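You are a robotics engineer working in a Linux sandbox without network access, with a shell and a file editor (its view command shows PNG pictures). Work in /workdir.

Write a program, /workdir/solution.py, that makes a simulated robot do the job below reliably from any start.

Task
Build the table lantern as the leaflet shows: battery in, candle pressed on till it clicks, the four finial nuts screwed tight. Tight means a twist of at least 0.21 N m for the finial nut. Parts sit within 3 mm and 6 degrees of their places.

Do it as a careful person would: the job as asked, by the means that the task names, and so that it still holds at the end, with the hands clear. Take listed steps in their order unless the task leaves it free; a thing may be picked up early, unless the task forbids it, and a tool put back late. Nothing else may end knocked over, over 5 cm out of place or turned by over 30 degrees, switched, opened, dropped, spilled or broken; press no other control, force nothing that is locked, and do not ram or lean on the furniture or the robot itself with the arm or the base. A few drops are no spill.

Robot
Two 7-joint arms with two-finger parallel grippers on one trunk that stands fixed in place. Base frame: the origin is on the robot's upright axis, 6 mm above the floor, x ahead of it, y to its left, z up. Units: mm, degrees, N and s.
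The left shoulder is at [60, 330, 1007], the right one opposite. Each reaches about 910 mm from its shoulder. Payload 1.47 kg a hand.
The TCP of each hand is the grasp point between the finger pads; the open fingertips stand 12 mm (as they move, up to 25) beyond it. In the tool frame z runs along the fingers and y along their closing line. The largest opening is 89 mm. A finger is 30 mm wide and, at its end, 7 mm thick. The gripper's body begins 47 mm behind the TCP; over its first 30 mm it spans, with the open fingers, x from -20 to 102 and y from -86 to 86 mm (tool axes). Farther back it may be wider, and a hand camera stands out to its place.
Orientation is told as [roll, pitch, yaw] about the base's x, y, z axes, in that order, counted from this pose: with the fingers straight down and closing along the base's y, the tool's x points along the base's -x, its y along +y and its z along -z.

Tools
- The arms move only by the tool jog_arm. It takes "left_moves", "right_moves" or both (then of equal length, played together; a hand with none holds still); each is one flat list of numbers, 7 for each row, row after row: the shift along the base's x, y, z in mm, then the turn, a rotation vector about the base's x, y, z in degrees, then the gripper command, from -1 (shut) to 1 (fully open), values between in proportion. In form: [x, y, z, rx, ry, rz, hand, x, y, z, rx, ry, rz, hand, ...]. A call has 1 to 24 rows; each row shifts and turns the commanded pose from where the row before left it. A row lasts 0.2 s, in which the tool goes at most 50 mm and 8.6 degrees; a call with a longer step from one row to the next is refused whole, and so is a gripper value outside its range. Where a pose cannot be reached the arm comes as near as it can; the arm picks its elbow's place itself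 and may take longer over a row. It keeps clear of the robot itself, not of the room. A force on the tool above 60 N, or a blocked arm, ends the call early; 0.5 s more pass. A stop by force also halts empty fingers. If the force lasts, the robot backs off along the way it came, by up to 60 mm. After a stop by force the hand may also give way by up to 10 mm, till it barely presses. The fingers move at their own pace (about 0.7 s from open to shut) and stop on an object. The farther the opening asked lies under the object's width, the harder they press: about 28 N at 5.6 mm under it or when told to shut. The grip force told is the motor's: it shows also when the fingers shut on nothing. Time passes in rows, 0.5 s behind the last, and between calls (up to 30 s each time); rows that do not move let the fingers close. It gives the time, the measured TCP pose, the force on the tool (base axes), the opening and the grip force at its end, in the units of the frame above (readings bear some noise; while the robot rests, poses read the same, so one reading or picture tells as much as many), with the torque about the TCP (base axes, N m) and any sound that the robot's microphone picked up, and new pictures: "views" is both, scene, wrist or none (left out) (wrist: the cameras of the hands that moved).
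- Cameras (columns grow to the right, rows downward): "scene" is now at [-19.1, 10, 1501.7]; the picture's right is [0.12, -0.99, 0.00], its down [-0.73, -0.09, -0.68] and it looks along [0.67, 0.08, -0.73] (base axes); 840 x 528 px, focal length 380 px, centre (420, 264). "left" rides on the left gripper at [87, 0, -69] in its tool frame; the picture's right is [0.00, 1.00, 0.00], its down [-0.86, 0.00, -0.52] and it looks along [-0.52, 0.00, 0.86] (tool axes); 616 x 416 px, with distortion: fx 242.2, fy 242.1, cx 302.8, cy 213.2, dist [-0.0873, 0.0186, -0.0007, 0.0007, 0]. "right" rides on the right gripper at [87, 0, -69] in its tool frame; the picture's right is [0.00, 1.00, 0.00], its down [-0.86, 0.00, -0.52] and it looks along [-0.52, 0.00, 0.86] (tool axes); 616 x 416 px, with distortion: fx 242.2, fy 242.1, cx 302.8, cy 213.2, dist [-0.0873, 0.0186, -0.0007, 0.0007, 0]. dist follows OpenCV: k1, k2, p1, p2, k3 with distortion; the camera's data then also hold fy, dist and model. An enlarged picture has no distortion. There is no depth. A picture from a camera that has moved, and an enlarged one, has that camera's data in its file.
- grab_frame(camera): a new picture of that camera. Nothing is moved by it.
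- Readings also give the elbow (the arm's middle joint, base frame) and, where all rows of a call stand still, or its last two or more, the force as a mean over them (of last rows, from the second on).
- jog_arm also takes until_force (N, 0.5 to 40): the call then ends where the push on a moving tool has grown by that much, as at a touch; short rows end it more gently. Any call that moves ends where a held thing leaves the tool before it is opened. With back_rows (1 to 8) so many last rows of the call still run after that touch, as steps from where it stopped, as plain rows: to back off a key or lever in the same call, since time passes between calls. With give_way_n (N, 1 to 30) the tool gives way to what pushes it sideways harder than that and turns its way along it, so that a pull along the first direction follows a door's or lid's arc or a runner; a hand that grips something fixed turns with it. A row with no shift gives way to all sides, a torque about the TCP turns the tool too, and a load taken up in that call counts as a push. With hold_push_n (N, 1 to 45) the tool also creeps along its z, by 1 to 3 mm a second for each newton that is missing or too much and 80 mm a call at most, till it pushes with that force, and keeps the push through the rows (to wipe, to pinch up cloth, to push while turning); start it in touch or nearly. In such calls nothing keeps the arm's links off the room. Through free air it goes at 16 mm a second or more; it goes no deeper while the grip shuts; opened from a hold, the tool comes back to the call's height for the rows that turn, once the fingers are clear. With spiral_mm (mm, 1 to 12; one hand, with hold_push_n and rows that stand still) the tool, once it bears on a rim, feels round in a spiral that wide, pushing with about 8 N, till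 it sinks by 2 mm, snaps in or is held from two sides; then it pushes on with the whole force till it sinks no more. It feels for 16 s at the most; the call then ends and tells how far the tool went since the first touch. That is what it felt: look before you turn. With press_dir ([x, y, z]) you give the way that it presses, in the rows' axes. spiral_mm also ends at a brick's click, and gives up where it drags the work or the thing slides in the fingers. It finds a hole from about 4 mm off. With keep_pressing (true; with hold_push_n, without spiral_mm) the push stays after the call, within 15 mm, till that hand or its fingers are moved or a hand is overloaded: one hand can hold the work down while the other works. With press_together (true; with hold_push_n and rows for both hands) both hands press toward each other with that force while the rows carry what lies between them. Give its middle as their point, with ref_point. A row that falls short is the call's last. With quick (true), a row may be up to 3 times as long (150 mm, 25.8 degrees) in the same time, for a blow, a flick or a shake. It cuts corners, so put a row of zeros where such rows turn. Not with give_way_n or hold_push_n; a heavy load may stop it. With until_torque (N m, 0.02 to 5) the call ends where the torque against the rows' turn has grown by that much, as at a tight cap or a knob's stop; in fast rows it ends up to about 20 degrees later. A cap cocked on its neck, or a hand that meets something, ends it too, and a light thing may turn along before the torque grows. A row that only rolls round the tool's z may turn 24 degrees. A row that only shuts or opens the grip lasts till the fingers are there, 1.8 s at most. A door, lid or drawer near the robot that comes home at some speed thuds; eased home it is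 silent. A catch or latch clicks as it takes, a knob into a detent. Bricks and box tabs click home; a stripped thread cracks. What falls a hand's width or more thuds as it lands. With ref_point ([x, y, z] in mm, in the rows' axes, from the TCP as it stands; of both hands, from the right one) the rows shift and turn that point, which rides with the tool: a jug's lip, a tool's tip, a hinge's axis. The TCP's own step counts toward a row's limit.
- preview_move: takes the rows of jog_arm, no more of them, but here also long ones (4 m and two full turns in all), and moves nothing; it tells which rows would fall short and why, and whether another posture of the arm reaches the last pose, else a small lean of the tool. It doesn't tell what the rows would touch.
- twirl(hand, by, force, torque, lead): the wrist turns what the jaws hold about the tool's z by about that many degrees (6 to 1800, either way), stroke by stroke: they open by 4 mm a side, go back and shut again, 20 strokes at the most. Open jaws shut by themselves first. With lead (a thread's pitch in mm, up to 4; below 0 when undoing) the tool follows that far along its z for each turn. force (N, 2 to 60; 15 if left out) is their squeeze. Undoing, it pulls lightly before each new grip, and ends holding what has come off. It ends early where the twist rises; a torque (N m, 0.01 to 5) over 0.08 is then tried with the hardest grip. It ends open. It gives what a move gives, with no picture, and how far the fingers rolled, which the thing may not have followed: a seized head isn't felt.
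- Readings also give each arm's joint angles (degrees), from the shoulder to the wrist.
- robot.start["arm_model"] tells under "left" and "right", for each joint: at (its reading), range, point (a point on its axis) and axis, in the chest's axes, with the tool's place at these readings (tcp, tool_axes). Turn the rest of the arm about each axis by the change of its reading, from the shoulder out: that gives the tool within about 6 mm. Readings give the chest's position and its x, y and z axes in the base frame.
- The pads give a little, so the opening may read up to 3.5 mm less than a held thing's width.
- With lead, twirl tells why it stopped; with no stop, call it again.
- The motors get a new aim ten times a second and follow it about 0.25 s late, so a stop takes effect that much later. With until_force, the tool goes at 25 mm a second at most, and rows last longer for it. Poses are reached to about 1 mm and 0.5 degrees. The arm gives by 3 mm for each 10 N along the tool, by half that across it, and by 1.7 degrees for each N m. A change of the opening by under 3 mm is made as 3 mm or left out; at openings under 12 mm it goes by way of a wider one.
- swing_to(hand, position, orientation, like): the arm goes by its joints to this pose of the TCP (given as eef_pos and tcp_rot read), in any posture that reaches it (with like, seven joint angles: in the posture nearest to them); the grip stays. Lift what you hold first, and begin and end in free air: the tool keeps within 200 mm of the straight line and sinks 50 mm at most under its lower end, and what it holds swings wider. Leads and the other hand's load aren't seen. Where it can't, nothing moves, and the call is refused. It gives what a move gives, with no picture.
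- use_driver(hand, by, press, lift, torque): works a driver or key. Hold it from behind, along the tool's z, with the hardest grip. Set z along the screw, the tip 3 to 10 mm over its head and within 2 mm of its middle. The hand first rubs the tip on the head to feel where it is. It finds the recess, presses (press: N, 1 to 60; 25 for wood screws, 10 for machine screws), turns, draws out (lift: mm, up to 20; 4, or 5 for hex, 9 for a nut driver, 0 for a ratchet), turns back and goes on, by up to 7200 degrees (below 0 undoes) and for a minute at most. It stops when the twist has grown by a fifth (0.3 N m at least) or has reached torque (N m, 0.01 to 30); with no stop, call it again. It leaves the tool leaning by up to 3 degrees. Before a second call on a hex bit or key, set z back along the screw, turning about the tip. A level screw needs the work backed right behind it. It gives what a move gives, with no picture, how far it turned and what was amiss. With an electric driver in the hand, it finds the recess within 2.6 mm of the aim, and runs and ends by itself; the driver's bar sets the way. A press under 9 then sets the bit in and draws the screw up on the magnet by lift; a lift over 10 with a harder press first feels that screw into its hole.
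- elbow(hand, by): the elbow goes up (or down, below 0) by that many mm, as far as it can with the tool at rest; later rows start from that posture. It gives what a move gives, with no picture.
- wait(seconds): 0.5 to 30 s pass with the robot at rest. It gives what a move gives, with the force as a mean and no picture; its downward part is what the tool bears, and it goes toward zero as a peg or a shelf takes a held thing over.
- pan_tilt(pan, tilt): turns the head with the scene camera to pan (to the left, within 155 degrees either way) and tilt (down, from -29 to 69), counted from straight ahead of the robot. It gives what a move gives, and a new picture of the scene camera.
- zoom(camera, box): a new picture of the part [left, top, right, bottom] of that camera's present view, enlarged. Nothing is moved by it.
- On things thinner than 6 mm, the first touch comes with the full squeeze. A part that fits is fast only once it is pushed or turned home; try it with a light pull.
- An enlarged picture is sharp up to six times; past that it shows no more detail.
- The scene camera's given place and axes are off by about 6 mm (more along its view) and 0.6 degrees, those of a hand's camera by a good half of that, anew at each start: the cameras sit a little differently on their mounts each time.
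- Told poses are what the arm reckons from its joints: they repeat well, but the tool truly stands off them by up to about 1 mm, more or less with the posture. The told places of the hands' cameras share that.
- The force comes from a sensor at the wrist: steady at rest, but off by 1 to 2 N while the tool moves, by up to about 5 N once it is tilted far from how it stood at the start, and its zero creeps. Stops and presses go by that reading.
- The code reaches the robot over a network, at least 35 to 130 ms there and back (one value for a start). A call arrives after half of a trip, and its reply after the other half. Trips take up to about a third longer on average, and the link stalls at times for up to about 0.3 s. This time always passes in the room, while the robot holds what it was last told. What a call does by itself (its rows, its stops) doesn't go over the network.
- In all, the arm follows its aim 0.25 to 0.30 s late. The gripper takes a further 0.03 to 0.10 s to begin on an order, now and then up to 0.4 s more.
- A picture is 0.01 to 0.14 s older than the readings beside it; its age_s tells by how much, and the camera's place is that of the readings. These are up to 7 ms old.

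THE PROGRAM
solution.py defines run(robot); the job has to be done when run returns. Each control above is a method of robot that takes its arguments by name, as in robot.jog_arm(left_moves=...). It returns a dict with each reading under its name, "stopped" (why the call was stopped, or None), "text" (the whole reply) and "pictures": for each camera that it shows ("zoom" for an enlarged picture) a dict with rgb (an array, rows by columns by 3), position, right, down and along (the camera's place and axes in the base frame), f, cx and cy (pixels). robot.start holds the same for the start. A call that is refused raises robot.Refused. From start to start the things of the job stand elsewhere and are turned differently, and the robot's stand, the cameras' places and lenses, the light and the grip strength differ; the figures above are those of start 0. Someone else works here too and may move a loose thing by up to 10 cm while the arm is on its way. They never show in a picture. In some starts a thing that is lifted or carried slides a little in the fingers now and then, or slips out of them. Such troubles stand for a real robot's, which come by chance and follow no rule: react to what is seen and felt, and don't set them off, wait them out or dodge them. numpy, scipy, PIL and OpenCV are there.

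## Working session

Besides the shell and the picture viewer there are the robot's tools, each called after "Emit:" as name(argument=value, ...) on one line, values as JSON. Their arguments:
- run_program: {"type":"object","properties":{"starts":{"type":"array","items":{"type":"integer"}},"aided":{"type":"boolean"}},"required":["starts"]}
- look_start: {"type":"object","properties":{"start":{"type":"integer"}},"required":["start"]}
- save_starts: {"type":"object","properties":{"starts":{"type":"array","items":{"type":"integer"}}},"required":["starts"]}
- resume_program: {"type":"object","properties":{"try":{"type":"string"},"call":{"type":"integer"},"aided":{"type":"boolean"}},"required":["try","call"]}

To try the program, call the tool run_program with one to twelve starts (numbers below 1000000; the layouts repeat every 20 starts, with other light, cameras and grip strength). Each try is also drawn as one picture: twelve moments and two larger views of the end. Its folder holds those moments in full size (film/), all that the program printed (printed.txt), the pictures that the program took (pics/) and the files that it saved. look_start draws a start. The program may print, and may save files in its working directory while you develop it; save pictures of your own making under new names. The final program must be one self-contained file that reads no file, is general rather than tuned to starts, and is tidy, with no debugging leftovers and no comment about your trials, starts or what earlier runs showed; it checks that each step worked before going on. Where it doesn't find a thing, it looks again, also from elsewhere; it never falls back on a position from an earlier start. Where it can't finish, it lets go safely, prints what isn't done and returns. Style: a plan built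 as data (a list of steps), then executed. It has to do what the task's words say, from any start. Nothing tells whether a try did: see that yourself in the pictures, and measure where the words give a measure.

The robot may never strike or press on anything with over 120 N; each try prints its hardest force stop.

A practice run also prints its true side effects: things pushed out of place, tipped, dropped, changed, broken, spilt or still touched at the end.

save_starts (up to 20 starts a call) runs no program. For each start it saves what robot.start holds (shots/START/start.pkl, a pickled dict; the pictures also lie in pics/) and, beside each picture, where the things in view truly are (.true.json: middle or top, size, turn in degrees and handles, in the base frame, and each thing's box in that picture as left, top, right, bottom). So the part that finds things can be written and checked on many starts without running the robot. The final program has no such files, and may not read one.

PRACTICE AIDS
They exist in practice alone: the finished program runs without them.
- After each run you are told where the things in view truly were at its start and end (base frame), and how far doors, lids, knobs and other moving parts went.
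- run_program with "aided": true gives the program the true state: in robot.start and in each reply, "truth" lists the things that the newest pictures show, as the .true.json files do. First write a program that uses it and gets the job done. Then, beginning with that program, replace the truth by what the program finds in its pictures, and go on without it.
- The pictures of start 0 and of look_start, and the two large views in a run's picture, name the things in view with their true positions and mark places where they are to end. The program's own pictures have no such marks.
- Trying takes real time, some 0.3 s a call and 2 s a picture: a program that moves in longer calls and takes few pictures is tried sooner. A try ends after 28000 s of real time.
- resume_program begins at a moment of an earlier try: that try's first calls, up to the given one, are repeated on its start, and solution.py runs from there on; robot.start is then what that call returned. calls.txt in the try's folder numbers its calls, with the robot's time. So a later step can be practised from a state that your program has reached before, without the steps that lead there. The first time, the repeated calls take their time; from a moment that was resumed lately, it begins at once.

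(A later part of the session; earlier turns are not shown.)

Emit:
run_program(starts=[7], aided=true)

```text
start 7: the program ran to its end; ended at 2 s after 8 calls; force stops 0; side effects: none; picture: runs/003_start7/film.png
truly, at the start (base frame, mm): lantern base middle [766.0, 23.0, 844.0], turned -89.0 degrees; lantern battery middle [783.0, 373.0, 770.0], turned -82.0 degrees; grooved post middle [635.0, 308.0, 830.0], turned -82.0 degrees; skirt board middle [603.0, -153.0, 778.0], turned -101.0 degrees; lattice panel middle [579.0, -274.0, 809.0], turned -101.0 degrees; grooved post middle [644.0, 243.0, 830.0], turned -82.0 degrees; skirt board middle [652.0, -162.0, 778.0], turned -101.0 degrees; lattice panel middle [628.0, -284.0, 809.0], turned -101.0 degrees; grooved post middle [571.0, 299.0, 830.0], turned -82.0 degrees; skirt board middle [701.0, -172.0, 778.0], turned -101.0 degrees; lattice panel middle [678.0, -293.0, 809.0], turned -101.0 degrees; grooved post middle [579.0, 235.0, 830.0], turned -82.0 degrees; skirt board middle [750.0, -181.0, 778.0], turned -101.0 degrees; lattice panel middle [727.0, -303.0, 809.0], turned -101.0 degrees; top frame middle [601.0, 412.0, 773.0], turned -82.0 degrees; lantern roof middle [746.0, 456.0, 782.0], turned -82.0 degrees
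truly, at the end (base frame, mm): lantern base middle [766.0, 23.0, 844.0], turned -89.0 degrees; lantern battery middle [783.0, 373.0, 770.0], turned -82.0 degrees; grooved post middle [635.0, 308.0, 830.0], turned -82.0 degrees; skirt board middle [603.0, -153.0, 778.0], turned -101.0 degrees; lattice panel middle [579.0, -274.0, 809.0], turned -101.0 degrees; grooved post middle [644.0, 243.0, 830.0], turned -82.0 degrees; skirt board middle [652.0, -162.0, 778.0], turned -101.0 degrees; lattice panel middle [628.0, -284.0, 809.0], turned -101.0 degrees; grooved post middle [571.0, 299.0, 830.0], turned -82.0 degrees; skirt board middle [701.0, -172.0, 778.0], turned -101.0 degrees; lattice panel middle [678.0, -293.0, 809.0], turned -101.0 degrees; grooved post middle [579.0, 235.0, 830.0], turned -82.0 degrees; skirt board middle [750.0, -181.0, 778.0], turned -101.0 degrees; lattice panel middle [727.0, -303.0, 809.0], turned -101.0 degrees; top frame middle [601.0, 412.0, 773.0], turned -82.0 degrees; lantern roof middle [746.0, 456.0, 782.0], turned -82.0 degrees
leaf {'position': array([ -21.2,   14.5, 1499.6]), 'right': array([ 0.1767, -0.9843,  0.    ]), 'down': array([-0.7384, -0.1326, -0.6612]), 'along': array([ 0.6508,  0.1168, -0.7502]), 'f': 1488.5, 'cx': -168.9, 'cy': 625.5, 'age_s': 0.036, 'rgb': (528, 840, 3)}
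4.06 times; it has an f, cx and cy of its own
leaf1 {'position': array([ -21.2,   14.5, 1499.6]), 'right': array([ 0.1767, -0.9843,  0.    ]), 'down': array([-0.7384, -0.1326, -0.6612]), 'along': array([ 0.6508,  0.1168, -0.7502]), 'f': 2764.4, 'cx': -372.0, 'cy': 1123.9, 'age_s': 0.027, 'rgb': (528, 840, 3)}
leaf2 {'position': array([ -21.2,   14.5, 1499.6]), 'right': array([ 0.1767, -0.9843,  0.    ]), 'down': array([-0.7384, -0.1326, -0.6612]), 'along': array([ 0.6508,  0.1168, -0.7502]), 'f': 2764.4, 'cx': -956.6, 'cy': 1123.9, 'age_s': 0.032, 'rgb': (528, 840, 3)}
leaf3 {'position': array([ -21.2,   14.5, 1499.6]), 'right': array([ 0.1767, -0.9843,  0.    ]), 'down': array([-0.7384, -0.1326, -0.6612]), 'along': array([ 0.6508,  0.1168, -0.7502]), 'f': 2764.4, 'cx': -372.0, 'cy': 746.7, 'age_s': 0.033, 'rgb': (528, 840, 3)}
leaf4 {'position': array([ -21.2,   14.5, 1499.6]), 'right': array([ 0.1767, -0.9843,  0.    ]), 'down': array([-0.7384, -0.1326, -0.6612]), 'along': array([ 0.6508,  0.1168, -0.7502]), 'f': 2764.4, 'cx': -956.6, 'cy': 746.7, 'age_s': 0.046, 'rgb': (528, 840, 3)}
tray {'position': array([ -21.2,   14.5, 1499.6]), 'right': array([ 0.1767, -0.9843,  0.    ]), 'down': array([-0.7384, -0.1326, -0.6612]), 'along': array([ 0.6508,  0.1168, -0.7502]), 'f': 1935.1, 'cx': 842.4, 'cy': 364.3, 'age_s': 0.037, 'rgb': (528, 840, 3)}
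base {'position': array([ -21.2,   14.5, 1499.6]), 'right': array([ 0.1767, -0.9843,  0.    ]), 'down': array([-0.7384, -0.1326, -0.6612]), 'along': array([ 0.6508,  0.1168, -0.7502]), 'f': 1935.1, 'cx': 208.8, 'cy': 496.3, 'age_s': 0.025, 'rgb': (528, 840, 3)}
rack {'position': array([ -21.2,   14.5, 1499.6]), 'right': array([ 0.1767, -0.9843,  0.    ]), 'down': array([-0.7384, -0.1326, -0.6612]), 'along': array([ 0.6508,  0.1168, -0.7502]), 'f': 1759.2, 'cx': -228.0, 'cy': 211.2, 'age_s': 0.04, 'rgb': (528, 840, 3)}
```

```bash
cd /workdir; ls -R runs/003_start7; cat runs/003_start7/calls.txt
```

```text
runs/003_start7:
base.png
calls.txt
film
film.png
leaf.png
leaf1.png
leaf2.png
leaf3.png
leaf4.png
pics
printed.txt
rack.png
solution.py
tray.png

runs/003_start7/film:
00_0s.png
01_0s.png
02_0s.png
03_0s.png
04_0s.png
05_0s.png
06_2s.png
07_2s.png
08_2s.png
09_2s.png
10_2s.png
11_2s.png

runs/003_start7/pics:
000_left.json
000_left.png
000_right.json
000_right.png
000_scene.json
000_scene.png
001_zoom.json
001_zoom.png
002_zoom.json
002_zoom.png
003_zoom.json
003_zoom.png
004_zoom.json
004_zoom.png
005_zoom.json
005_zoom.png
006_zoom.json
006_zoom.png
007_zoom.json
007_zoom.png
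008_zoom.json
008_zoom.png
1 0.1 s zoom
2 0.3 s zoom
3 0.6 s zoom
4 0.9 s zoom
5 1.4 s zoom
6 1.7 s zoom
7 2.0 s zoom
8 2.3 s zoom
```

View /workdir/runs/003_start7/leaf.png

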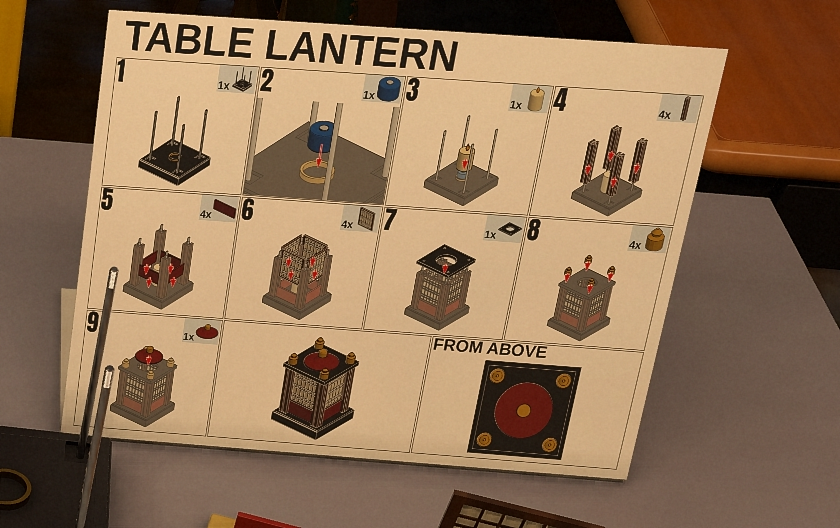

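View /workdir/runs/003_start7/tray.png

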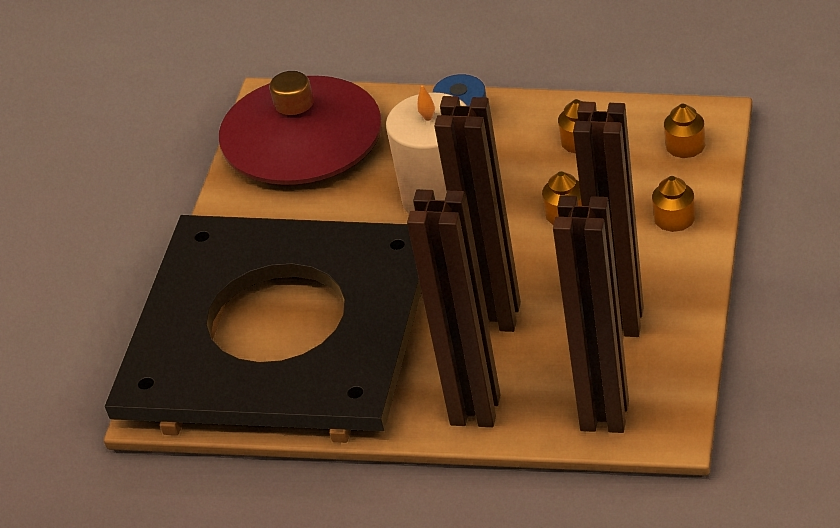

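View /workdir/runs/003_start7/base.png

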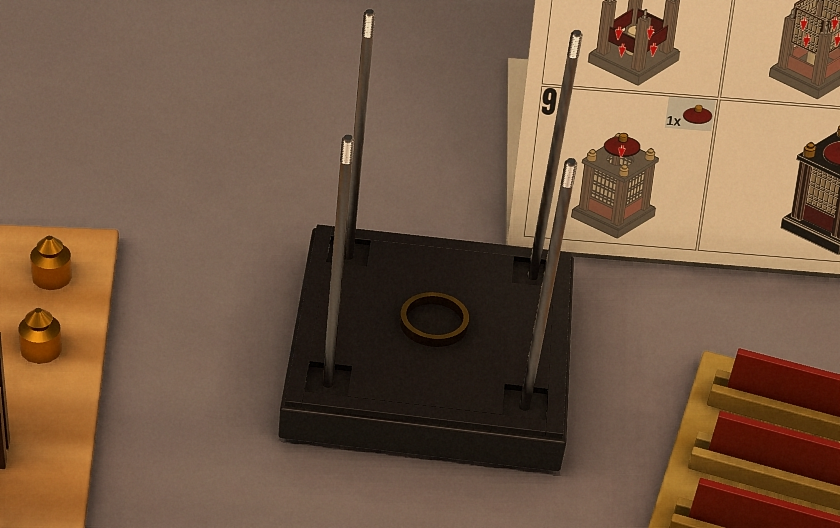

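View /workdir/runs/003_start7/rack.png

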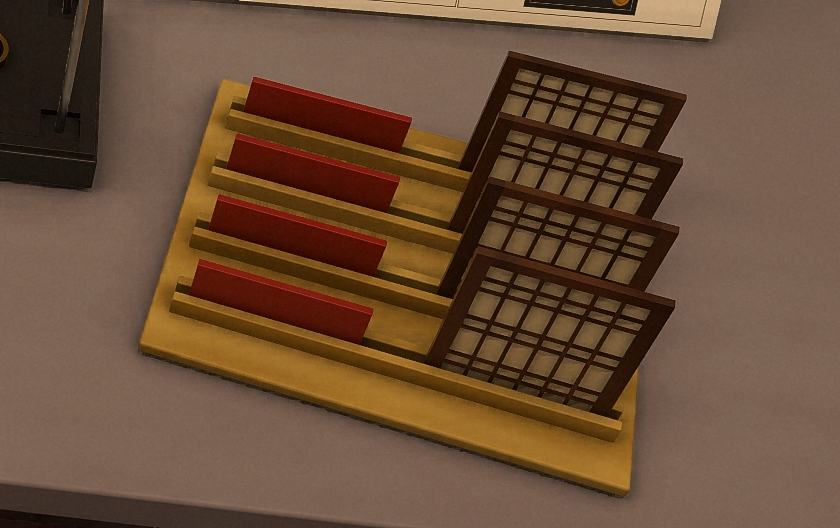

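View /workdir/runs/003_start7/leaf1.png

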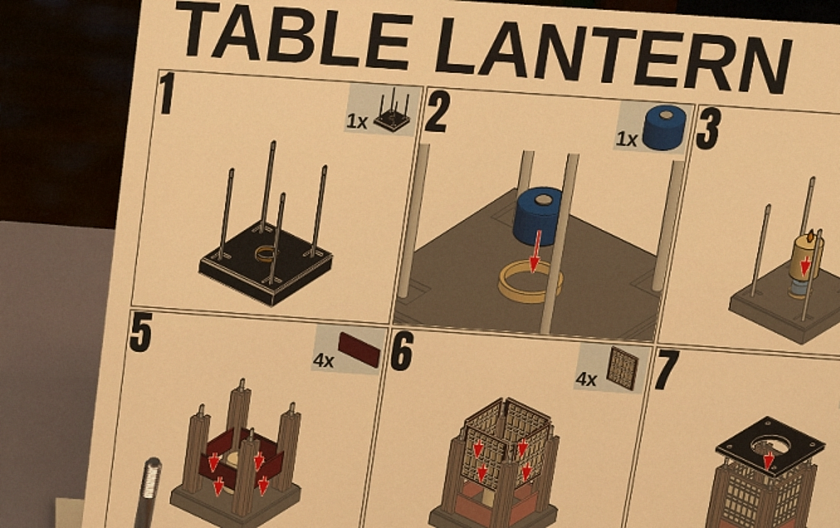

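View /workdir/runs/003_start7/leaf2.png

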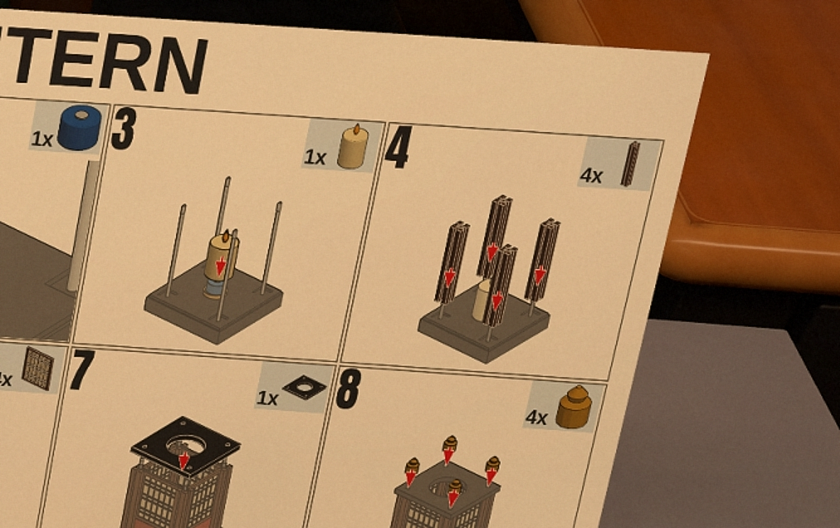

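View /workdir/runs/003_start7/leaf3.png

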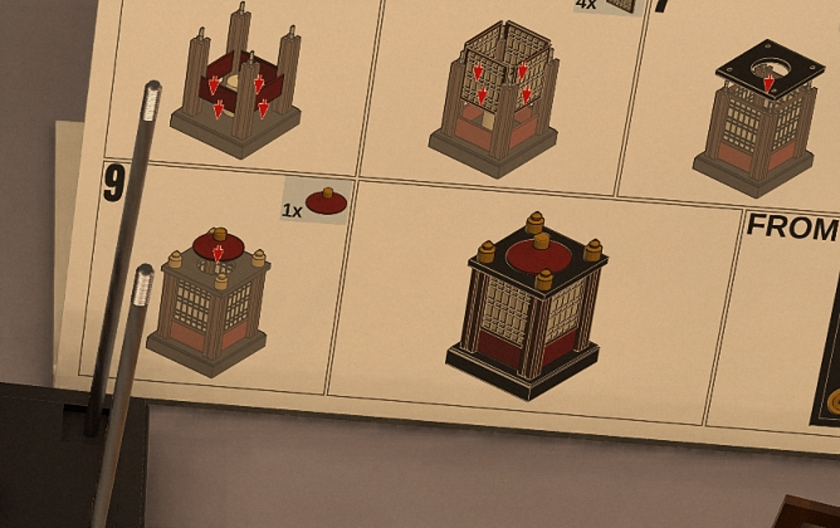

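View /workdir/runs/003_start7/film.png

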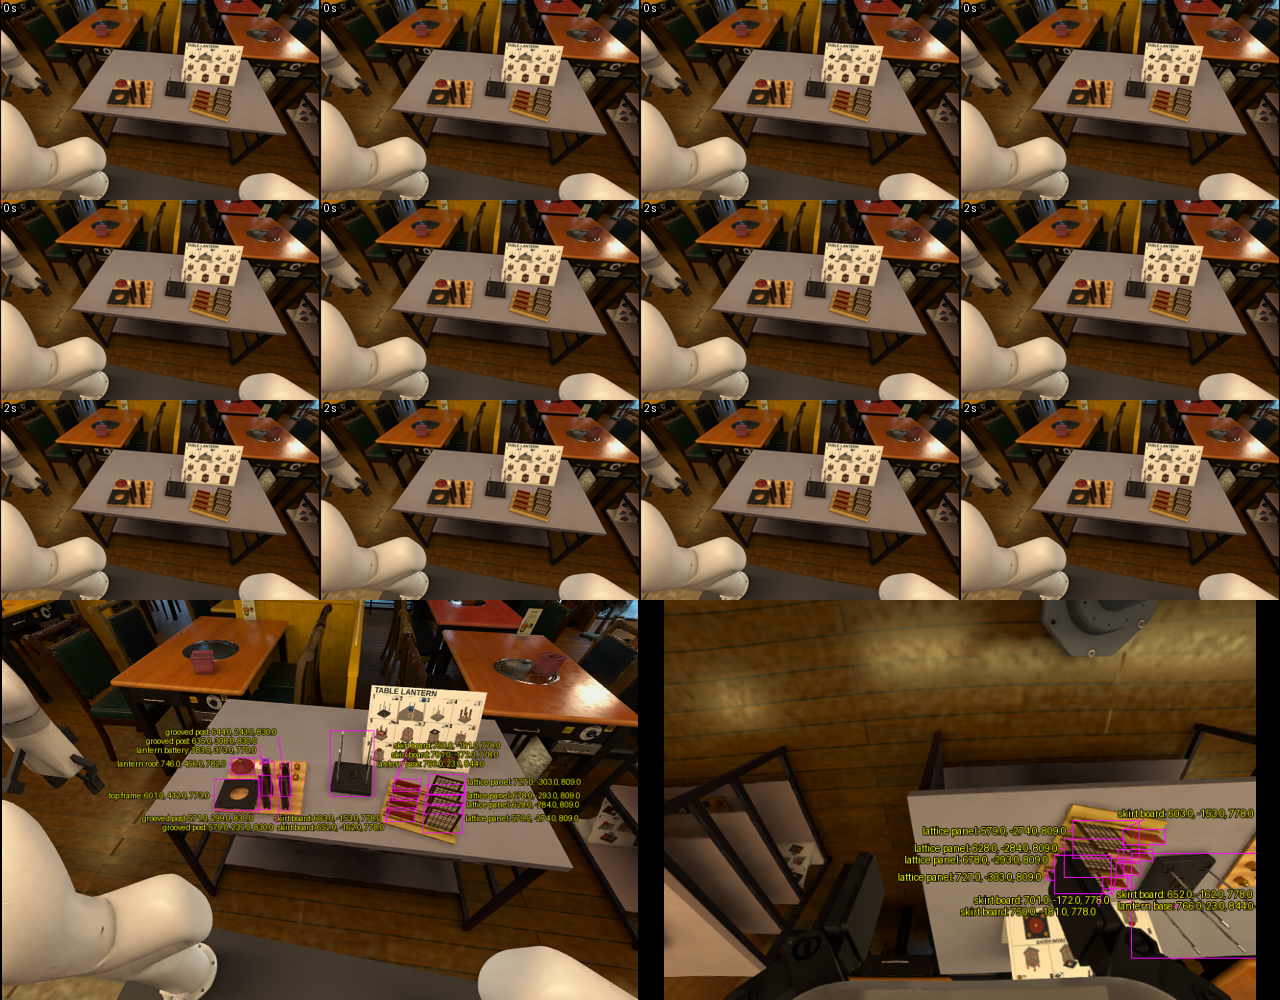

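```bash
cd /workdir; mkdir -p dev; cat > dev/util.py <<'EOF'
import json, numpy as np, pickle
from PIL import Image
def load(path):
    path=path.replace('.png','').replace('.json','')
    c=json.load(open(path+'.json'))
    for k in ('position','right','down','along'): c[k]=np.array(c[k],float)
    c['rgb']=np.array(Image.open(path+'.png').convert('RGB'))
    return c
def ray(c,u,v):
    d=c['along']+c['right']*(u-c['cx'])/c['f']+c['down']*(v-c['cy'])/c['f']
    return d/np.linalg.norm(d)
def onz(c,u,v,z):
    d=ray(c,u,v); return c['position']+d*(z-c['position'][2])/d[2]
def proj(c,P):
    q=np.atleast_2d(P)-c['position']
    w=q@c['along']
    return np.c_[c['cx']+c['f']*(q@c['right'])/w, c['cy']+c['f']*(q@c['down'])/w]
EOF
python3 -c "
import sys; sys.path.insert(0,'dev')
from util import *
np.set_printoptions(precision=1,suppress=True)
c=load('shots/0/pics/000_scene')
print('table',[onz(c,u,v,734) for u,v in [(167,320),(738,340),(268,150)]])
c=load('shots/1/pics/000_scene')
print('table',[onz(c,u,v,748) for u,v in [(139,329),(695,314),(240,153)]])
c=load('runs/003_start7/pics/006_zoom')
print('tray',[onz(c,u,v,760) for u,v in [(105,441),(710,466),(751,97),(245,78)]])
print('nuts',[onz(c,u,v,790) for u,v in [(683,106),(673,178),(563,174),(576,101)]])
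print('frame',[onz(c,u,v,778) for u,v in [(181,215),(107,405),(384,416),(202,236),(398,244),(146,383),(356,392),(208,318),(344,308)]])
print('candle',[onz(c,u,v,820) for u,v in [(388,122),(426,118)]])
c=load('runs/003_start7/pics/007_zoom')
print('rods',[onz(c,u,v,938) for u,v in [(369,12),(576,33),(347,138),(570,161)]])
for z in (775,780): print('base',[onz(c,u,v,z) for u,v in [(316,226),(573,254),(565,434),(282,402),(435,315),(401,315),(329,385),(526,406)]])
c=load('runs/003_start7/pics/008_zoom')
print('rack',[onz(c,u,v,760) for u,v in [(140,346),(630,490),(223,80)]])
c=load('runs/003_start7/pics/001_zoom')
print('leaflet',[onz(c,u,v,750) for u,v in [(62,432),(626,480)]])
"
cat > solution.py <<'EOF'
import numpy as np
def run(robot):
    s=robot.start
    for hand in ('left','right'):
        p=np.array(s[hand+'_eef_pos'])
        for tgt in [(766,23,900),(700,23,900),(650,23,900),(650,23,1050),(600,23,1050),(783,373,775),(750,373,775),(750,-181,790)]:
            d=np.array(tgt)-p
            try:
                r=robot.preview_move(**{hand+'_moves':[*map(float,d),0,0,0,1]})
                print(hand,tgt,{k:v for k,v in r.items() if k!='pictures'})
            except robot.Refused as e: print(hand,tgt,'refused',e)
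EOF
```

```text
table [array([430. , 681.2, 734. ]), array([ 536.8, -666.4,  734. ]), array([1205.,  741.,  734.])]
table [array([500. , 661.1, 748. ]), array([ 497.2, -710.6,  748. ]), array([1322.1,  664.9,  748. ])]
tray [array([506.7, 478.1, 760. ]), array([544. , 181.4, 760. ]), array([814.5, 218.4, 760. ]), array([778.6, 513.7, 760. ])]
nuts [array([766.5, 245.6, 790. ]), array([708.9, 237.5, 790. ]), array([701.6, 296.2, 790. ]), array([760.1, 305.1, 790. ])]
frame [array([646.9, 492.8, 778. ]), array([515.3, 475.4, 778. ]), array([532.5, 340.1, 778. ]), array([633.9, 475.6, 778. ]), array([646.5, 371.8, 778. ]), array([532. , 462.5, 778. ]), array([544.8, 358.7, 778. ]), array([578.7, 449.5, 778. ]), array([597.5, 383.9, 778. ])]
candle [array([693.4, 385.7, 820. ]), array([699.9, 367. , 820. ])]
rods [array([795.4,  80.3, 938. ]), array([795.8, -21.8, 938. ]), array([694.6,  78.1, 938. ]), array([696. , -24.3, 938. ])]
base [array([820. , 103.5, 775. ]), array([821.9, -41.8, 775. ]), array([681.7, -45.3, 775. ]), array([678.7, 101.3, 775. ]), array([758.6,  29.4, 775. ]), array([755.3,  47.6, 775. ]), array([695.3,  78.9, 775. ]), array([698.2, -24.1, 775. ])]
base [array([814.2, 102.9, 780. ]), array([816. , -41.4, 780. ]), array([676.9, -44.8, 780. ]), array([673.8, 100.7, 780. ]), array([753.2,  29.3, 780. ]), array([749.9,  47.4, 780. ]), array([690.4,  78.4, 780. ]), array([693.3, -23.9, 780. ])]
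rack [array([561.7, -77.2, 760. ]), array([ 515.1, -317.9,  760. ]), array([ 771.5, -118.1,  760. ])]
leaflet [array([852.5,  -6.5, 750. ]), array([ 872.5, -418.4,  750. ])]
```

Emit:
run_program(starts=[7], aided=true)

```text
start 7: the program ran to its end; ended at 1 s after 16 calls; force stops 0; side effects: none; picture: runs/004_start7/film.png
truly, at the start (base frame, mm): lantern base middle [766.0, 23.0, 844.0], turned -89.0 degrees; lantern battery middle [783.0, 373.0, 770.0], turned -82.0 degrees; grooved post middle [635.0, 308.0, 830.0], turned -82.0 degrees; skirt board middle [603.0, -153.0, 778.0], turned -101.0 degrees; lattice panel middle [579.0, -274.0, 809.0], turned -101.0 degrees; grooved post middle [644.0, 243.0, 830.0], turned -82.0 degrees; skirt board middle [652.0, -162.0, 778.0], turned -101.0 degrees; lattice panel middle [628.0, -284.0, 809.0], turned -101.0 degrees; grooved post middle [571.0, 299.0, 830.0], turned -82.0 degrees; skirt board middle [701.0, -172.0, 778.0], turned -101.0 degrees; lattice panel middle [678.0, -293.0, 809.0], turned -101.0 degrees; grooved post middle [579.0, 235.0, 830.0], turned -82.0 degrees; skirt board middle [750.0, -181.0, 778.0], turned -101.0 degrees; lattice panel middle [727.0, -303.0, 809.0], turned -101.0 degrees; top frame middle [601.0, 412.0, 773.0], turned -82.0 degrees; lantern roof middle [746.0, 456.0, 782.0], turned -82.0 degrees
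truly, at the end (base frame, mm): lantern base middle [766.0, 23.0, 844.0], turned -89.0 degrees; lantern battery middle [783.0, 373.0, 770.0], turned -82.0 degrees; grooved post middle [635.0, 308.0, 830.0], turned -82.0 degrees; skirt board middle [603.0, -153.0, 778.0], turned -101.0 degrees; lattice panel middle [579.0, -274.0, 809.0], turned -101.0 degrees; grooved post middle [644.0, 243.0, 830.0], turned -82.0 degrees; skirt board middle [652.0, -162.0, 778.0], turned -101.0 degrees; lattice panel middle [628.0, -284.0, 809.0], turned -101.0 degrees; grooved post middle [571.0, 299.0, 830.0], turned -82.0 degrees; skirt board middle [701.0, -172.0, 778.0], turned -101.0 degrees; lattice panel middle [678.0, -293.0, 809.0], turned -101.0 degrees; grooved post middle [579.0, 235.0, 830.0], turned -82.0 degrees; skirt board middle [750.0, -181.0, 778.0], turned -101.0 degrees; lattice panel middle [727.0, -303.0, 809.0], turned -101.0 degrees; top frame middle [601.0, 412.0, 773.0], turned -82.0 degrees; lantern roof middle [746.0, 456.0, 782.0], turned -82.0 degrees
6.0, 782.0], 'size': [90.0, 90.0, 44.0], 'yaw': -82.0, 'tilt': 0, 'foot_top_z': [760.0, 804.0]}]}
right (750, -181, 790) {'stopped': None, 'text': 'every row is in reach', 'every row is in reach': '', 'truth': [{'name': 'lantern base', 'centre': [766.0, 23.0, 844.0], 'size': [150.0, 150.0, 188.0], 'yaw': -89.0, 'tilt': 0, 'foot_top_z': [750.0, 938.0]}, {'name': 'lantern battery', 'centre': [783.0, 373.0, 770.0], 'size': [30.0, 30.0, 21.0], 'yaw': -82.0, 'tilt': 0, 'foot_top_z': [760.0, 781.0]}, {'name': 'grooved post', 'centre': [635.0, 308.0, 830.0], 'size': [22.0, 22.0, 140.0], 'yaw': -82.0, 'tilt': 0, 'foot_top_z': [760.0, 900.0]}, {'name': 'skirt board', 'centre': [603.0, -153.0, 778.0], 'size': [91.0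, 5.0, 36.0], 'yaw': -101.0, 'tilt': 0, 'foot_top_z': [760.0, 796.0]}, {'name': 'lattice panel', 'centre': [579.0, -274.0, 809.0], 'size': [91.0, 5.0, 99.0], 'yaw': -101.0, 'tilt': 0, 'foot_top_z': [760.0, 859.0]}, {'name': 'grooved post', 'centre': [644.0, 243.0, 830.0], 'size': [22.0, 22.0, 140.0], 'yaw': -82.0, 'tilt': 0, 'foot_top_z': [760.0, 900.0]}, {'name': 'skirt board', 'centre': [652.0, -162.0, 778.0], 'size': [91.0, 5.0, 36.0], 'yaw': -101.0, 'tilt': 0, 'foot_top_z': [760.0, 796.0]}, {'name': 'lattice panel', 'centre': [628.0, -284.0, 809.0], 'size': [91.0, 5.0, 99.0], 'yaw': -101.0, 'tilt': 0, 'foot_top_z': [760.0, 859.0]}, {'name': 'grooved post', 'centre': [571.0, 299.0, 830.0], 'size': [22.0, 22.0, 140.0], 'yaw': -82.0, 'tilt': 0, 'foot_top_z': [760.0, 900.0]}, {'name': 'skirt board', 'centre': [701.0, -172.0, 778.0], 'size': [91.0, 5.0, 36.0], 'yaw': -101.0, 'tilt': 0, 'foot_top_z': [760.0, 796.0]}, {'name': 'lattice panel', 'centre': [678.0, -293.0, 809.0], 'size': [91.0, 5.0, 99.0], 'yaw': -101.0, 'tilt': 0, 'foot_top_z': [760.0, 859.0]}, {'name': 'grooved post', 'centre': [579.0, 235.0, 830.0], 'size': [22.0, 22.0, 140.0], 'yaw': -82.0, 'tilt': 0, 'foot_top_z': [760.0, 900.0]}, {'name': 'skirt board', 'centre': [750.0, -181.0, 778.0], 'size': [91.0, 5.0, 36.0], 'yaw': -101.0, 'tilt': 0, 'foot_top_z': [760.0, 796.0]}, {'name': 'lattice panel', 'centre': [727.0, -303.0, 809.0], 'size': [91.0, 5.0, 99.0], 'yaw': -101.0, 'tilt': 0, 'foot_top_z': [760.0, 859.0]}, {'name': 'top frame', 'centre': [601.0, 412.0, 773.0], 'size': [136.0, 136.0, 10.0], 'yaw': -82.0, 'tilt': 0, 'foot_top_z': [768.0, 778.0]}, {'name': 'lantern roof', 'centre': [746.0, 456.0, 782.0], 'size': [90.0, 90.0, 44.0], 'yaw': -82.0, 'tilt': 0, 'foot_top_z': [760.0, 804.0]}]}
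```

```bash
cd /workdir; sed "s/'truth.*//" runs/004_start7/printed.txt | cut -c1-400
```

```text
left (766, 23, 900) {'stopped': None, 'text': 'left hand would fall short: row 1 (row 1: joint 7 at its end (1 is at the shoulder); short by 111.0 mm and 0.0 degrees; no clear posture reaches the last pose from here; it does with the tool turned by [0.0, -30.0, 0.0] degrees about the base axes)', 'left hand would fall short': 'row 1 (row 1: joint 7 at its end (1 is at the shoulder); short by 111.0
left (700, 23, 900) {'stopped': None, 'text': 'left hand would fall short: row 1 (row 1: joint 7 at its end (1 is at the shoulder); short by 57.0 mm and 0.0 degrees; another posture of the arm reaches the last pose)', 'left hand would fall short': 'row 1 (row 1: joint 7 at its end (1 is at the shoulder); short by 57.0 mm and 0.0 degrees; another posture of the arm reaches the last pose)', 
left (650, 23, 900) {'stopped': None, 'text': 'left hand would fall short: row 1 (row 1: joint 7 at its end (1 is at the shoulder); short by 26.0 mm and 0.0 degrees; another posture of the arm reaches the last pose)', 'left hand would fall short': 'row 1 (row 1: joint 7 at its end (1 is at the shoulder); short by 26.0 mm and 0.0 degrees; another posture of the arm reaches the last pose)', 
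left (650, 23, 1050) {'stopped': None, 'text': 'left hand would fall short: row 1 (row 1: joint 7 at its end (1 is at the shoulder); short by 65.0 mm and 0.0 degrees; no clear posture reaches the last pose from here; it does with the tool turned by [0.0, -15.0, 0.0] degrees about the base axes)', 'left hand would fall short': 'row 1 (row 1: joint 7 at its end (1 is at the shoulder); short by 65.0 
left (600, 23, 1050) {'stopped': None, 'text': 'left hand would fall short: row 1 (row 1: joint 7 at its end (1 is at the shoulder); short by 32.0 mm and 0.0 degrees; another posture of the arm reaches the last pose)', 'left hand would fall short': 'row 1 (row 1: joint 7 at its end (1 is at the shoulder); short by 32.0 mm and 0.0 degrees; another posture of the arm reaches the last pose)', 
left (783, 373, 775) {'stopped': None, 'text': 'every row is in reach', 'every row is in reach': '', 
left (750, 373, 775) {'stopped': None, 'text': 'every row is in reach', 'every row is in reach': '', 
left (750, -181, 790) {'stopped': None, 'text': 'left hand would fall short: row 1 (row 1: joint 7 at its end (1 is at the shoulder); short by 255.0 mm and 0.0 degrees; no clear posture reaches the last pose from here)', 'left hand would fall short': 'row 1 (row 1: joint 7 at its end (1 is at the shoulder); short by 255.0 mm and 0.0 degrees; no clear posture reaches the last pose from here)', 
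right (766, 23, 900) {'stopped': None, 'text': 'right hand would fall short: row 1 (row 1: joint 7 at its end (1 is at the shoulder); short by 152.0 mm and 0.0 degrees; no clear posture reaches the last pose from here)', 'right hand would fall short': 'row 1 (row 1: joint 7 at its end (1 is at the shoulder); short by 152.0 mm and 0.0 degrees; no clear posture reaches the last pose from here)', 
right (700, 23, 900) {'stopped': None, 'text': 'right hand would fall short: row 1 (row 1: joint 7 at its end (1 is at the shoulder); short by 100.0 mm and 0.0 degrees; no clear posture reaches the last pose from here; it does with the tool turned by [21.0, -21.0, 0.0] degrees about the base axes)', 'right hand would fall short': 'row 1 (row 1: joint 7 at its end (1 is at the shoulder); short by 1
right (650, 23, 900) {'stopped': None, 'text': 'right hand would fall short: row 1 (row 1: joint 7 at its end (1 is at the shoulder); short by 69.0 mm and 0.0 degrees; another posture of the arm reaches the last pose)', 'right hand would fall short': 'row 1 (row 1: joint 7 at its end (1 is at the shoulder); short by 69.0 mm and 0.0 degrees; another posture of the arm reaches the last pose)', 
right (650, 23, 1050) {'stopped': None, 'text': 'right hand would fall short: row 1 (row 1: joint 7 at its end (1 is at the shoulder); short by 102.0 mm and 0.0 degrees; no clear posture reaches the last pose from here; it does with the tool turned by [21.0, -21.0, 0.0] degrees about the base axes)', 'right hand would fall short': 'row 1 (row 1: joint 7 at its end (1 is at the shoulder); short by 
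right (600, 23, 1050) {'stopped': None, 'text': 'right hand would fall short: row 1 (row 1: joint 7 at its end (1 is at the shoulder); short by 73.0 mm and 0.0 degrees; another posture of the arm reaches the last pose)', 'right hand would fall short': 'row 1 (row 1: joint 7 at its end (1 is at the shoulder); short by 73.0 mm and 0.0 degrees; another posture of the arm reaches the last pose)', 
right (783, 373, 775) {'stopped': None, 'text': 'right hand would fall short: row 1 (row 1: joint 7 at its end (1 is at the shoulder); short by 454.0 mm and 0.0 degrees; no clear posture reaches the last pose from here)', 'right hand would fall short': 'row 1 (row 1: joint 7 at its end (1 is at the shoulder); short by 454.0 mm and 0.0 degrees; no clear posture reaches the last pose from here)', 
right (750, 373, 775) {'stopped': None, 'text': 'right hand would fall short: row 1 (row 1: joint 7 at its end (1 is at the shoulder); short by 442.0 mm and 0.0 degrees; no clear posture reaches the last pose from here)', 'right hand would fall short': 'row 1 (row 1: joint 7 at its end (1 is at the shoulder); short by 442.0 mm and 0.0 degrees; no clear posture reaches the last pose from here)', 
right (750, -181, 790) {'stopped': None, 'text': 'every row is in reach', 'every row is in reach': '', 
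```

```bash
cd /workdir; cat > dev/kin.py <<'EOF'
import numpy as np, pickle
from scipy.spatial.transform import Rotation as Rot
DOWN=np.diag([-1.,1.,-1.])
class Arm:
    def __init__(s,m,chest=np.array([0,0,1007.])):
        s.at=np.array(m['at']); s.pt=np.array(m['point'])+chest; s.ax=np.array(m['axis']); s.ax/=np.linalg.norm(s.ax,axis=1)[:,None]
        s.tcp=np.array(m['tcp'])+chest; s.R=np.array(m['tool_axes']).T; s.rng=np.array(m['range'])
    def fk(s,q):
        R=np.eye(3); t=np.zeros(3); pts=[];axs=[]
        for i in range(7):
            p=R@s.pt[i]+t; a=R@s.ax[i]; pts.append(p); axs.append(a)
            Q=Rot.from_rotvec(a*np.radians(q[i]-s.at[i])).as_matrix()
            R=Q@R; t=Q@(t-p)+p
        return R@s.tcp+t,R@s.R,np.array(pts),np.array(axs)
    def ik(s,p,R,q,n=100):
        q=np.array(q,float)
        for _ in range(n):
            P,Q,pts,axs=s.fk(q)
            e=np.r_[p-P,200*Rot.from_matrix(R@Q.T).as_rotvec()]
            if np.linalg.norm(e)<0.05: break
            J=np.r_[np.cross(axs,P-pts).T,200*axs.T]
            dq=np.degrees(J.T@np.linalg.solve(J@J.T+25*np.eye(6),e))
            q=np.clip(q+dq*min(1,10/np.abs(dq).max()),s.rng[:,0],s.rng[:,1])
        return q,np.linalg.norm(e)
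def tool(yaw,pitch=0,roll=0): return Rot.from_euler('xyz',[roll,pitch,yaw],degrees=True).as_matrix()@DOWN
if __name__=='__main__':
    np.set_printoptions(precision=1,suppress=True)
    s=pickle.load(open('shots/7/start.pkl','rb'))
    for h,sg in (('left',1),('right',-1)):
        A=Arm(s['arm_model'][h])
        for p in [(560,20,900),(560,20,1050),(610,-30*sg,1050),(700,250*sg,800),(780,350*sg,775)]:
            for yaw in (0,90,180,-90):
                best=None
                for j7 in (-120,0,120):
                    q0=A.at.copy(); q0[6]=j7
                    q,e=A.ik(np.array(p),tool(yaw),q0)
                    if best is None or e<best[1]-0.1: best=(q,e)
                print(h,p,yaw,best[0],round(best[1],1))
    import json
    lo=[]
    for i in range(20):
        th={}
        for c in ['scene','left','right']:
            for t in json.load(open(f'shots/{i}/pics/000_{c}.true.json'))['things']:
                th[(t['name'],tuple(t['centre']))]=t
        b=[t for t in th.values() if t['name']=='lantern base'][0]
        fr=[t for t in th.values() if t['name']=='top frame'][0]
        sk=[t for t in th.values() if t['name']=='skirt board']
        a=np.radians(fr['yaw']); ex=np.array([np.cos(a),np.sin(a)]); ey=np.array([-ex[1],ex[0]])
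        f=np.array(fr['centre'][:2])
        bat=f+ex*63+ey*175; nut=f+ex*188+ey*175
        print(i,b['centre'],b['yaw'],'tray yaw',fr['yaw'],'edge y',(f+ex*221-ey*78)[1].round(),(f+ex*221+ey*195)[1].round(),'rack',max(t['centre'][1] for t in sk)+70,'reach bat',np.hypot(*(bat-[60,330])).round(),'nut',np.hypot(*(nut-[60,330])).round(),'skirt',max(np.hypot(t['centre'][0]-60,t['centre'][1]+330) for t in sk).round(), 'table',b['foot_top_z'][0])
EOF
python3 dev/kin.py
```

```text
left (560, 20, 900) 0 [   9.3   28.7   27.7   93.   -14.6   61.9 -139. ] 0.0
left (560, 20, 900) 90 [  2.8  30.8  36.2  92.7 -19.8  63.1 -45.8] 0.0
left (560, 20, 900) 180 [ -0.5  32.2  40.7  92.5 -22.8  63.8  46. ] 0.0
left (560, 20, 900) -90 [ -3.1  33.5  44.3  92.4 -25.3  64.6 137.5] 0.0
left (560, 20, 1050) 0 [   9.9   25.7   30.7   72.6  -12.9   85.  -140.8] 0.0
left (560, 20, 1050) 90 [  2.9  28.1  41.6  72.3 -18.3  86.1 -47.7] 0.0
left (560, 20, 1050) 180 [ -0.9  30.1  48.1  72.1 -21.9  87.   44.3] 0.0
left (560, 20, 1050) -90 [ -3.8  32.   53.5  71.9 -25.2  87.9 136. ] 0.0
left (610, -30, 1050) 0 [  31.8   53.4    6.4   22.9   -5.3  103.7 -145.6] 0.5
left (610, -30, 1050) 90 [ 31.6  53.4   7.2  22.9  -5.9 103.7 -55.5] 0.5
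left (610, -30, 1050) 180 [ 31.3  53.5   8.7  22.9  -7.2 103.8  34.8] 0.5
left (610, -30, 1050) -90 [ 30.9  53.5  10.7  22.8  -8.8 103.8 125.1] 0.5
left (700, 250, 800) 0 [  -2.5   45.5   13.3   79.9  -11.5   55.9 -166.6] 0.0
left (700, 250, 800) 90 [ -2.7  45.6  13.6  79.8 -11.7  56.  -76.4] 0.0
left (700, 250, 800) 180 [-1.  45.3 11.3 79.9 -9.7 55.7 12.5] 0.0
left (700, 250, 800) -90 [  1.1  45.    8.3  80.   -7.1  55.5 101.1] 0.0
left (780, 350, 775) 0 [  2.2  71.7 -11.4  36.1  11.4  72.8 175. ] 0.6
left (780, 350, 775) 90 [ -4.   71.4   7.3  36.2  -7.2  72.6 -89.5] 0.0
left (780, 350, 775) 180 [-2.5 71.3  2.6 36.3 -2.6 72.4 -0.8] 0.0
left (780, 350, 775) -90 [-0.7 71.3 -2.7 36.4  2.7 72.4 87.6] 0.0
right (560, 20, 900) 0 [  12.    33.9   30.3   86.   -18.1   65.  -134.3] 0.0
right (560, 20, 900) 90 [  6.   36.4  39.   85.6 -24.1  66.5 139.1] 0.0
right (560, 20, 900) 180 [  7.   36.   37.5  85.7 -23.   66.2  48.5] 0.0
right (560, 20, 900) -90 [  8.2  35.4  35.7  85.7 -21.7  65.9 -42.2] 0.0
right (560, 20, 1050) 0 [  14.4   32.3   33.2   63.6  -17.    88.6 -136.3] 0.0
right (560, 20, 1050) 90 [  7.9  35.4  45.4  63.1 -24.4  90.3 137.3] 0.0
right (560, 20, 1050) 180 [  9.2  34.7  42.8  63.2 -22.8  89.9  46.5] 0.0
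right (560, 20, 1050) -90 [ 10.7  33.9  39.9  63.3 -21.   89.4 -44.4] 0.0
right (610, 30, 1050) 0 [  31.8   53.4    6.5   22.9   -5.4  103.7 -145.6] 0.4
right (610, 30, 1050) 90 [ 31.2  53.5   9.   22.9  -7.5 103.8 124.8] 0.5
right (610, 30, 1050) 180 [ 31.6  53.4   7.5  22.9  -6.2 103.7  34.6] 0.5
right (610, 30, 1050) -90 [ 31.7  53.4   6.9  22.9  -5.7 103.7 -55.6] 0.5
right (700, -250, 800) 0 [  -3.3   45.7   14.5   79.9  -12.5   56.  -166. ] 0.0
right (700, -250, 800) 90 [  2.2  44.9   6.8  80.   -5.9  55.4 100.4] 0.0
right (700, -250, 800) 180 [-0.5 45.2 10.5 79.9 -9.1 55.7 12.1] 0.0
right (700, -250, 800) -90 [ -2.8  45.6  13.8  79.9 -11.9  56.  -76.4] 0.0
right (780, -350, 775) 0 [  2.2  71.7 -11.4  36.2  11.3  72.8 175. ] 0.5
right (780, -350, 775) 90 [-0.5 71.3 -3.2 36.3  3.2 72.4 87.5] 0.0
right (780, -350, 775) 180 [-2.4 71.3  2.6 36.3 -2.6 72.4 -0.9] 0.0
right (780, -350, 775) -90 [ -4.1  71.4   7.6  36.3  -7.6  72.6 -89.4] 0.0
0 [764.0, 26.0, 828.0] -81.0 tray yaw -75.0 edge y 131.0 202.0 rack -80.0 reach bat 699.0 nut 738.0 skirt 711.0 table 734.0
1 [793.0, 23.0, 842.0] -98.0 tray yaw -91.0 edge y 172.0 168.0 rack -175.0 reach bat 713.0 nut 722.0 skirt 687.0 table 748.0
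2 [770.0, 110.0, 836.0] -91.0 tray yaw -89.0 edge y 240.0 244.0 rack -97.0 reach bat 714.0 nut 714.0 skirt 694.0 table 742.0
3 [770.0, 25.0, 825.0] -89.0 tray yaw -98.0 edge y 218.0 180.0 rack -140.0 reach bat 724.0 nut 715.0 skirt 679.0 table 731.0
4 [761.0, 54.0, 836.0] -77.0 tray yaw -85.0 edge y 181.0 205.0 rack -84.0 reach bat 716.0 nut 733.0 skirt 700.0 table 742.0
5 [789.0, 110.0, 840.0] -82.0 tray yaw -82.0 edge y 217.0 255.0 rack -77.0 reach bat 704.0 nut 718.0 skirt 722.0 table 746.0
6 [760.0, 31.0, 840.0] -82.0 tray yaw -91.0 edge y 183.0 179.0 rack -149.0 reach bat 723.0 nut 730.0 skirt 676.0 table 746.0
7 [766.0, 23.0, 844.0] -89.0 tray yaw -82.0 edge y 182.0 220.0 rack -83.0 reach bat 724.0 nut 745.0 skirt 706.0 table 750.0
8 [744.0, 46.0, 830.0] -79.0 tray yaw -83.0 edge y 161.0 194.0 rack -157.0 reach bat 686.0 nut 708.0 skirt 700.0 table 735.0
9 [800.0, 96.0, 827.0] -88.0 tray yaw -86.0 edge y 217.0 236.0 rack -106.0 reach bat 718.0 nut 726.0 skirt 688.0 table 733.0
10 [759.0, 40.0, 830.0] -74.0 tray yaw -91.0 edge y 205.0 201.0 rack -89.0 reach bat 731.0 nut 735.0 skirt 715.0 table 736.0
11 [762.0, 49.0, 827.0] -87.0 tray yaw -90.0 edge y 162.0 162.0 rack -156.0 reach bat 707.0 nut 720.0 skirt 688.0 table 733.0
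12 [781.0, 27.0, 836.0] -91.0 tray yaw -92.0 edge y 183.0 173.0 rack -187.0 reach bat 731.0 nut 737.0 skirt 663.0 table 742.0
13 [750.0, 76.0, 842.0] -82.0 tray yaw -82.0 edge y 160.0 198.0 rack -104.0 reach bat 710.0 nut 735.0 skirt 706.0 table 748.0
14 [781.0, 46.0, 839.0] -85.0 tray yaw -90.0 edge y 187.0 187.0 rack -83.0 reach bat 711.0 nut 719.0 skirt 684.0 table 745.0
15 [828.0, -1.0, 831.0] -91.0 tray yaw -101.0 edge y 156.0 104.0 rack -145.0 reach bat 729.0 nut 727.0 skirt 682.0 table 736.0
16 [818.0, 124.0, 835.0] -70.0 tray yaw -82.0 edge y 204.0 242.0 rack -43.0 reach bat 691.0 nut 708.0 skirt 737.0 table 741.0
17 [826.0, -8.0, 829.0] -84.0 tray yaw -89.0 edge y 109.0 113.0 rack -148.0 reach bat 712.0 nut 735.0 skirt 674.0 table 735.0
18 [758.0, 74.0, 839.0] -80.0 tray yaw -90.0 edge y 260.0 260.0 rack -76.0 reach bat 707.0 nut 703.0 skirt 707.0 table 745.0
19 [745.0, 62.0, 825.0] -101.0 tray yaw -92.0 edge y 214.0 204.0 rack -101.0 reach bat 685.0 nut 687.0 skirt 709.0 table 731.0
```

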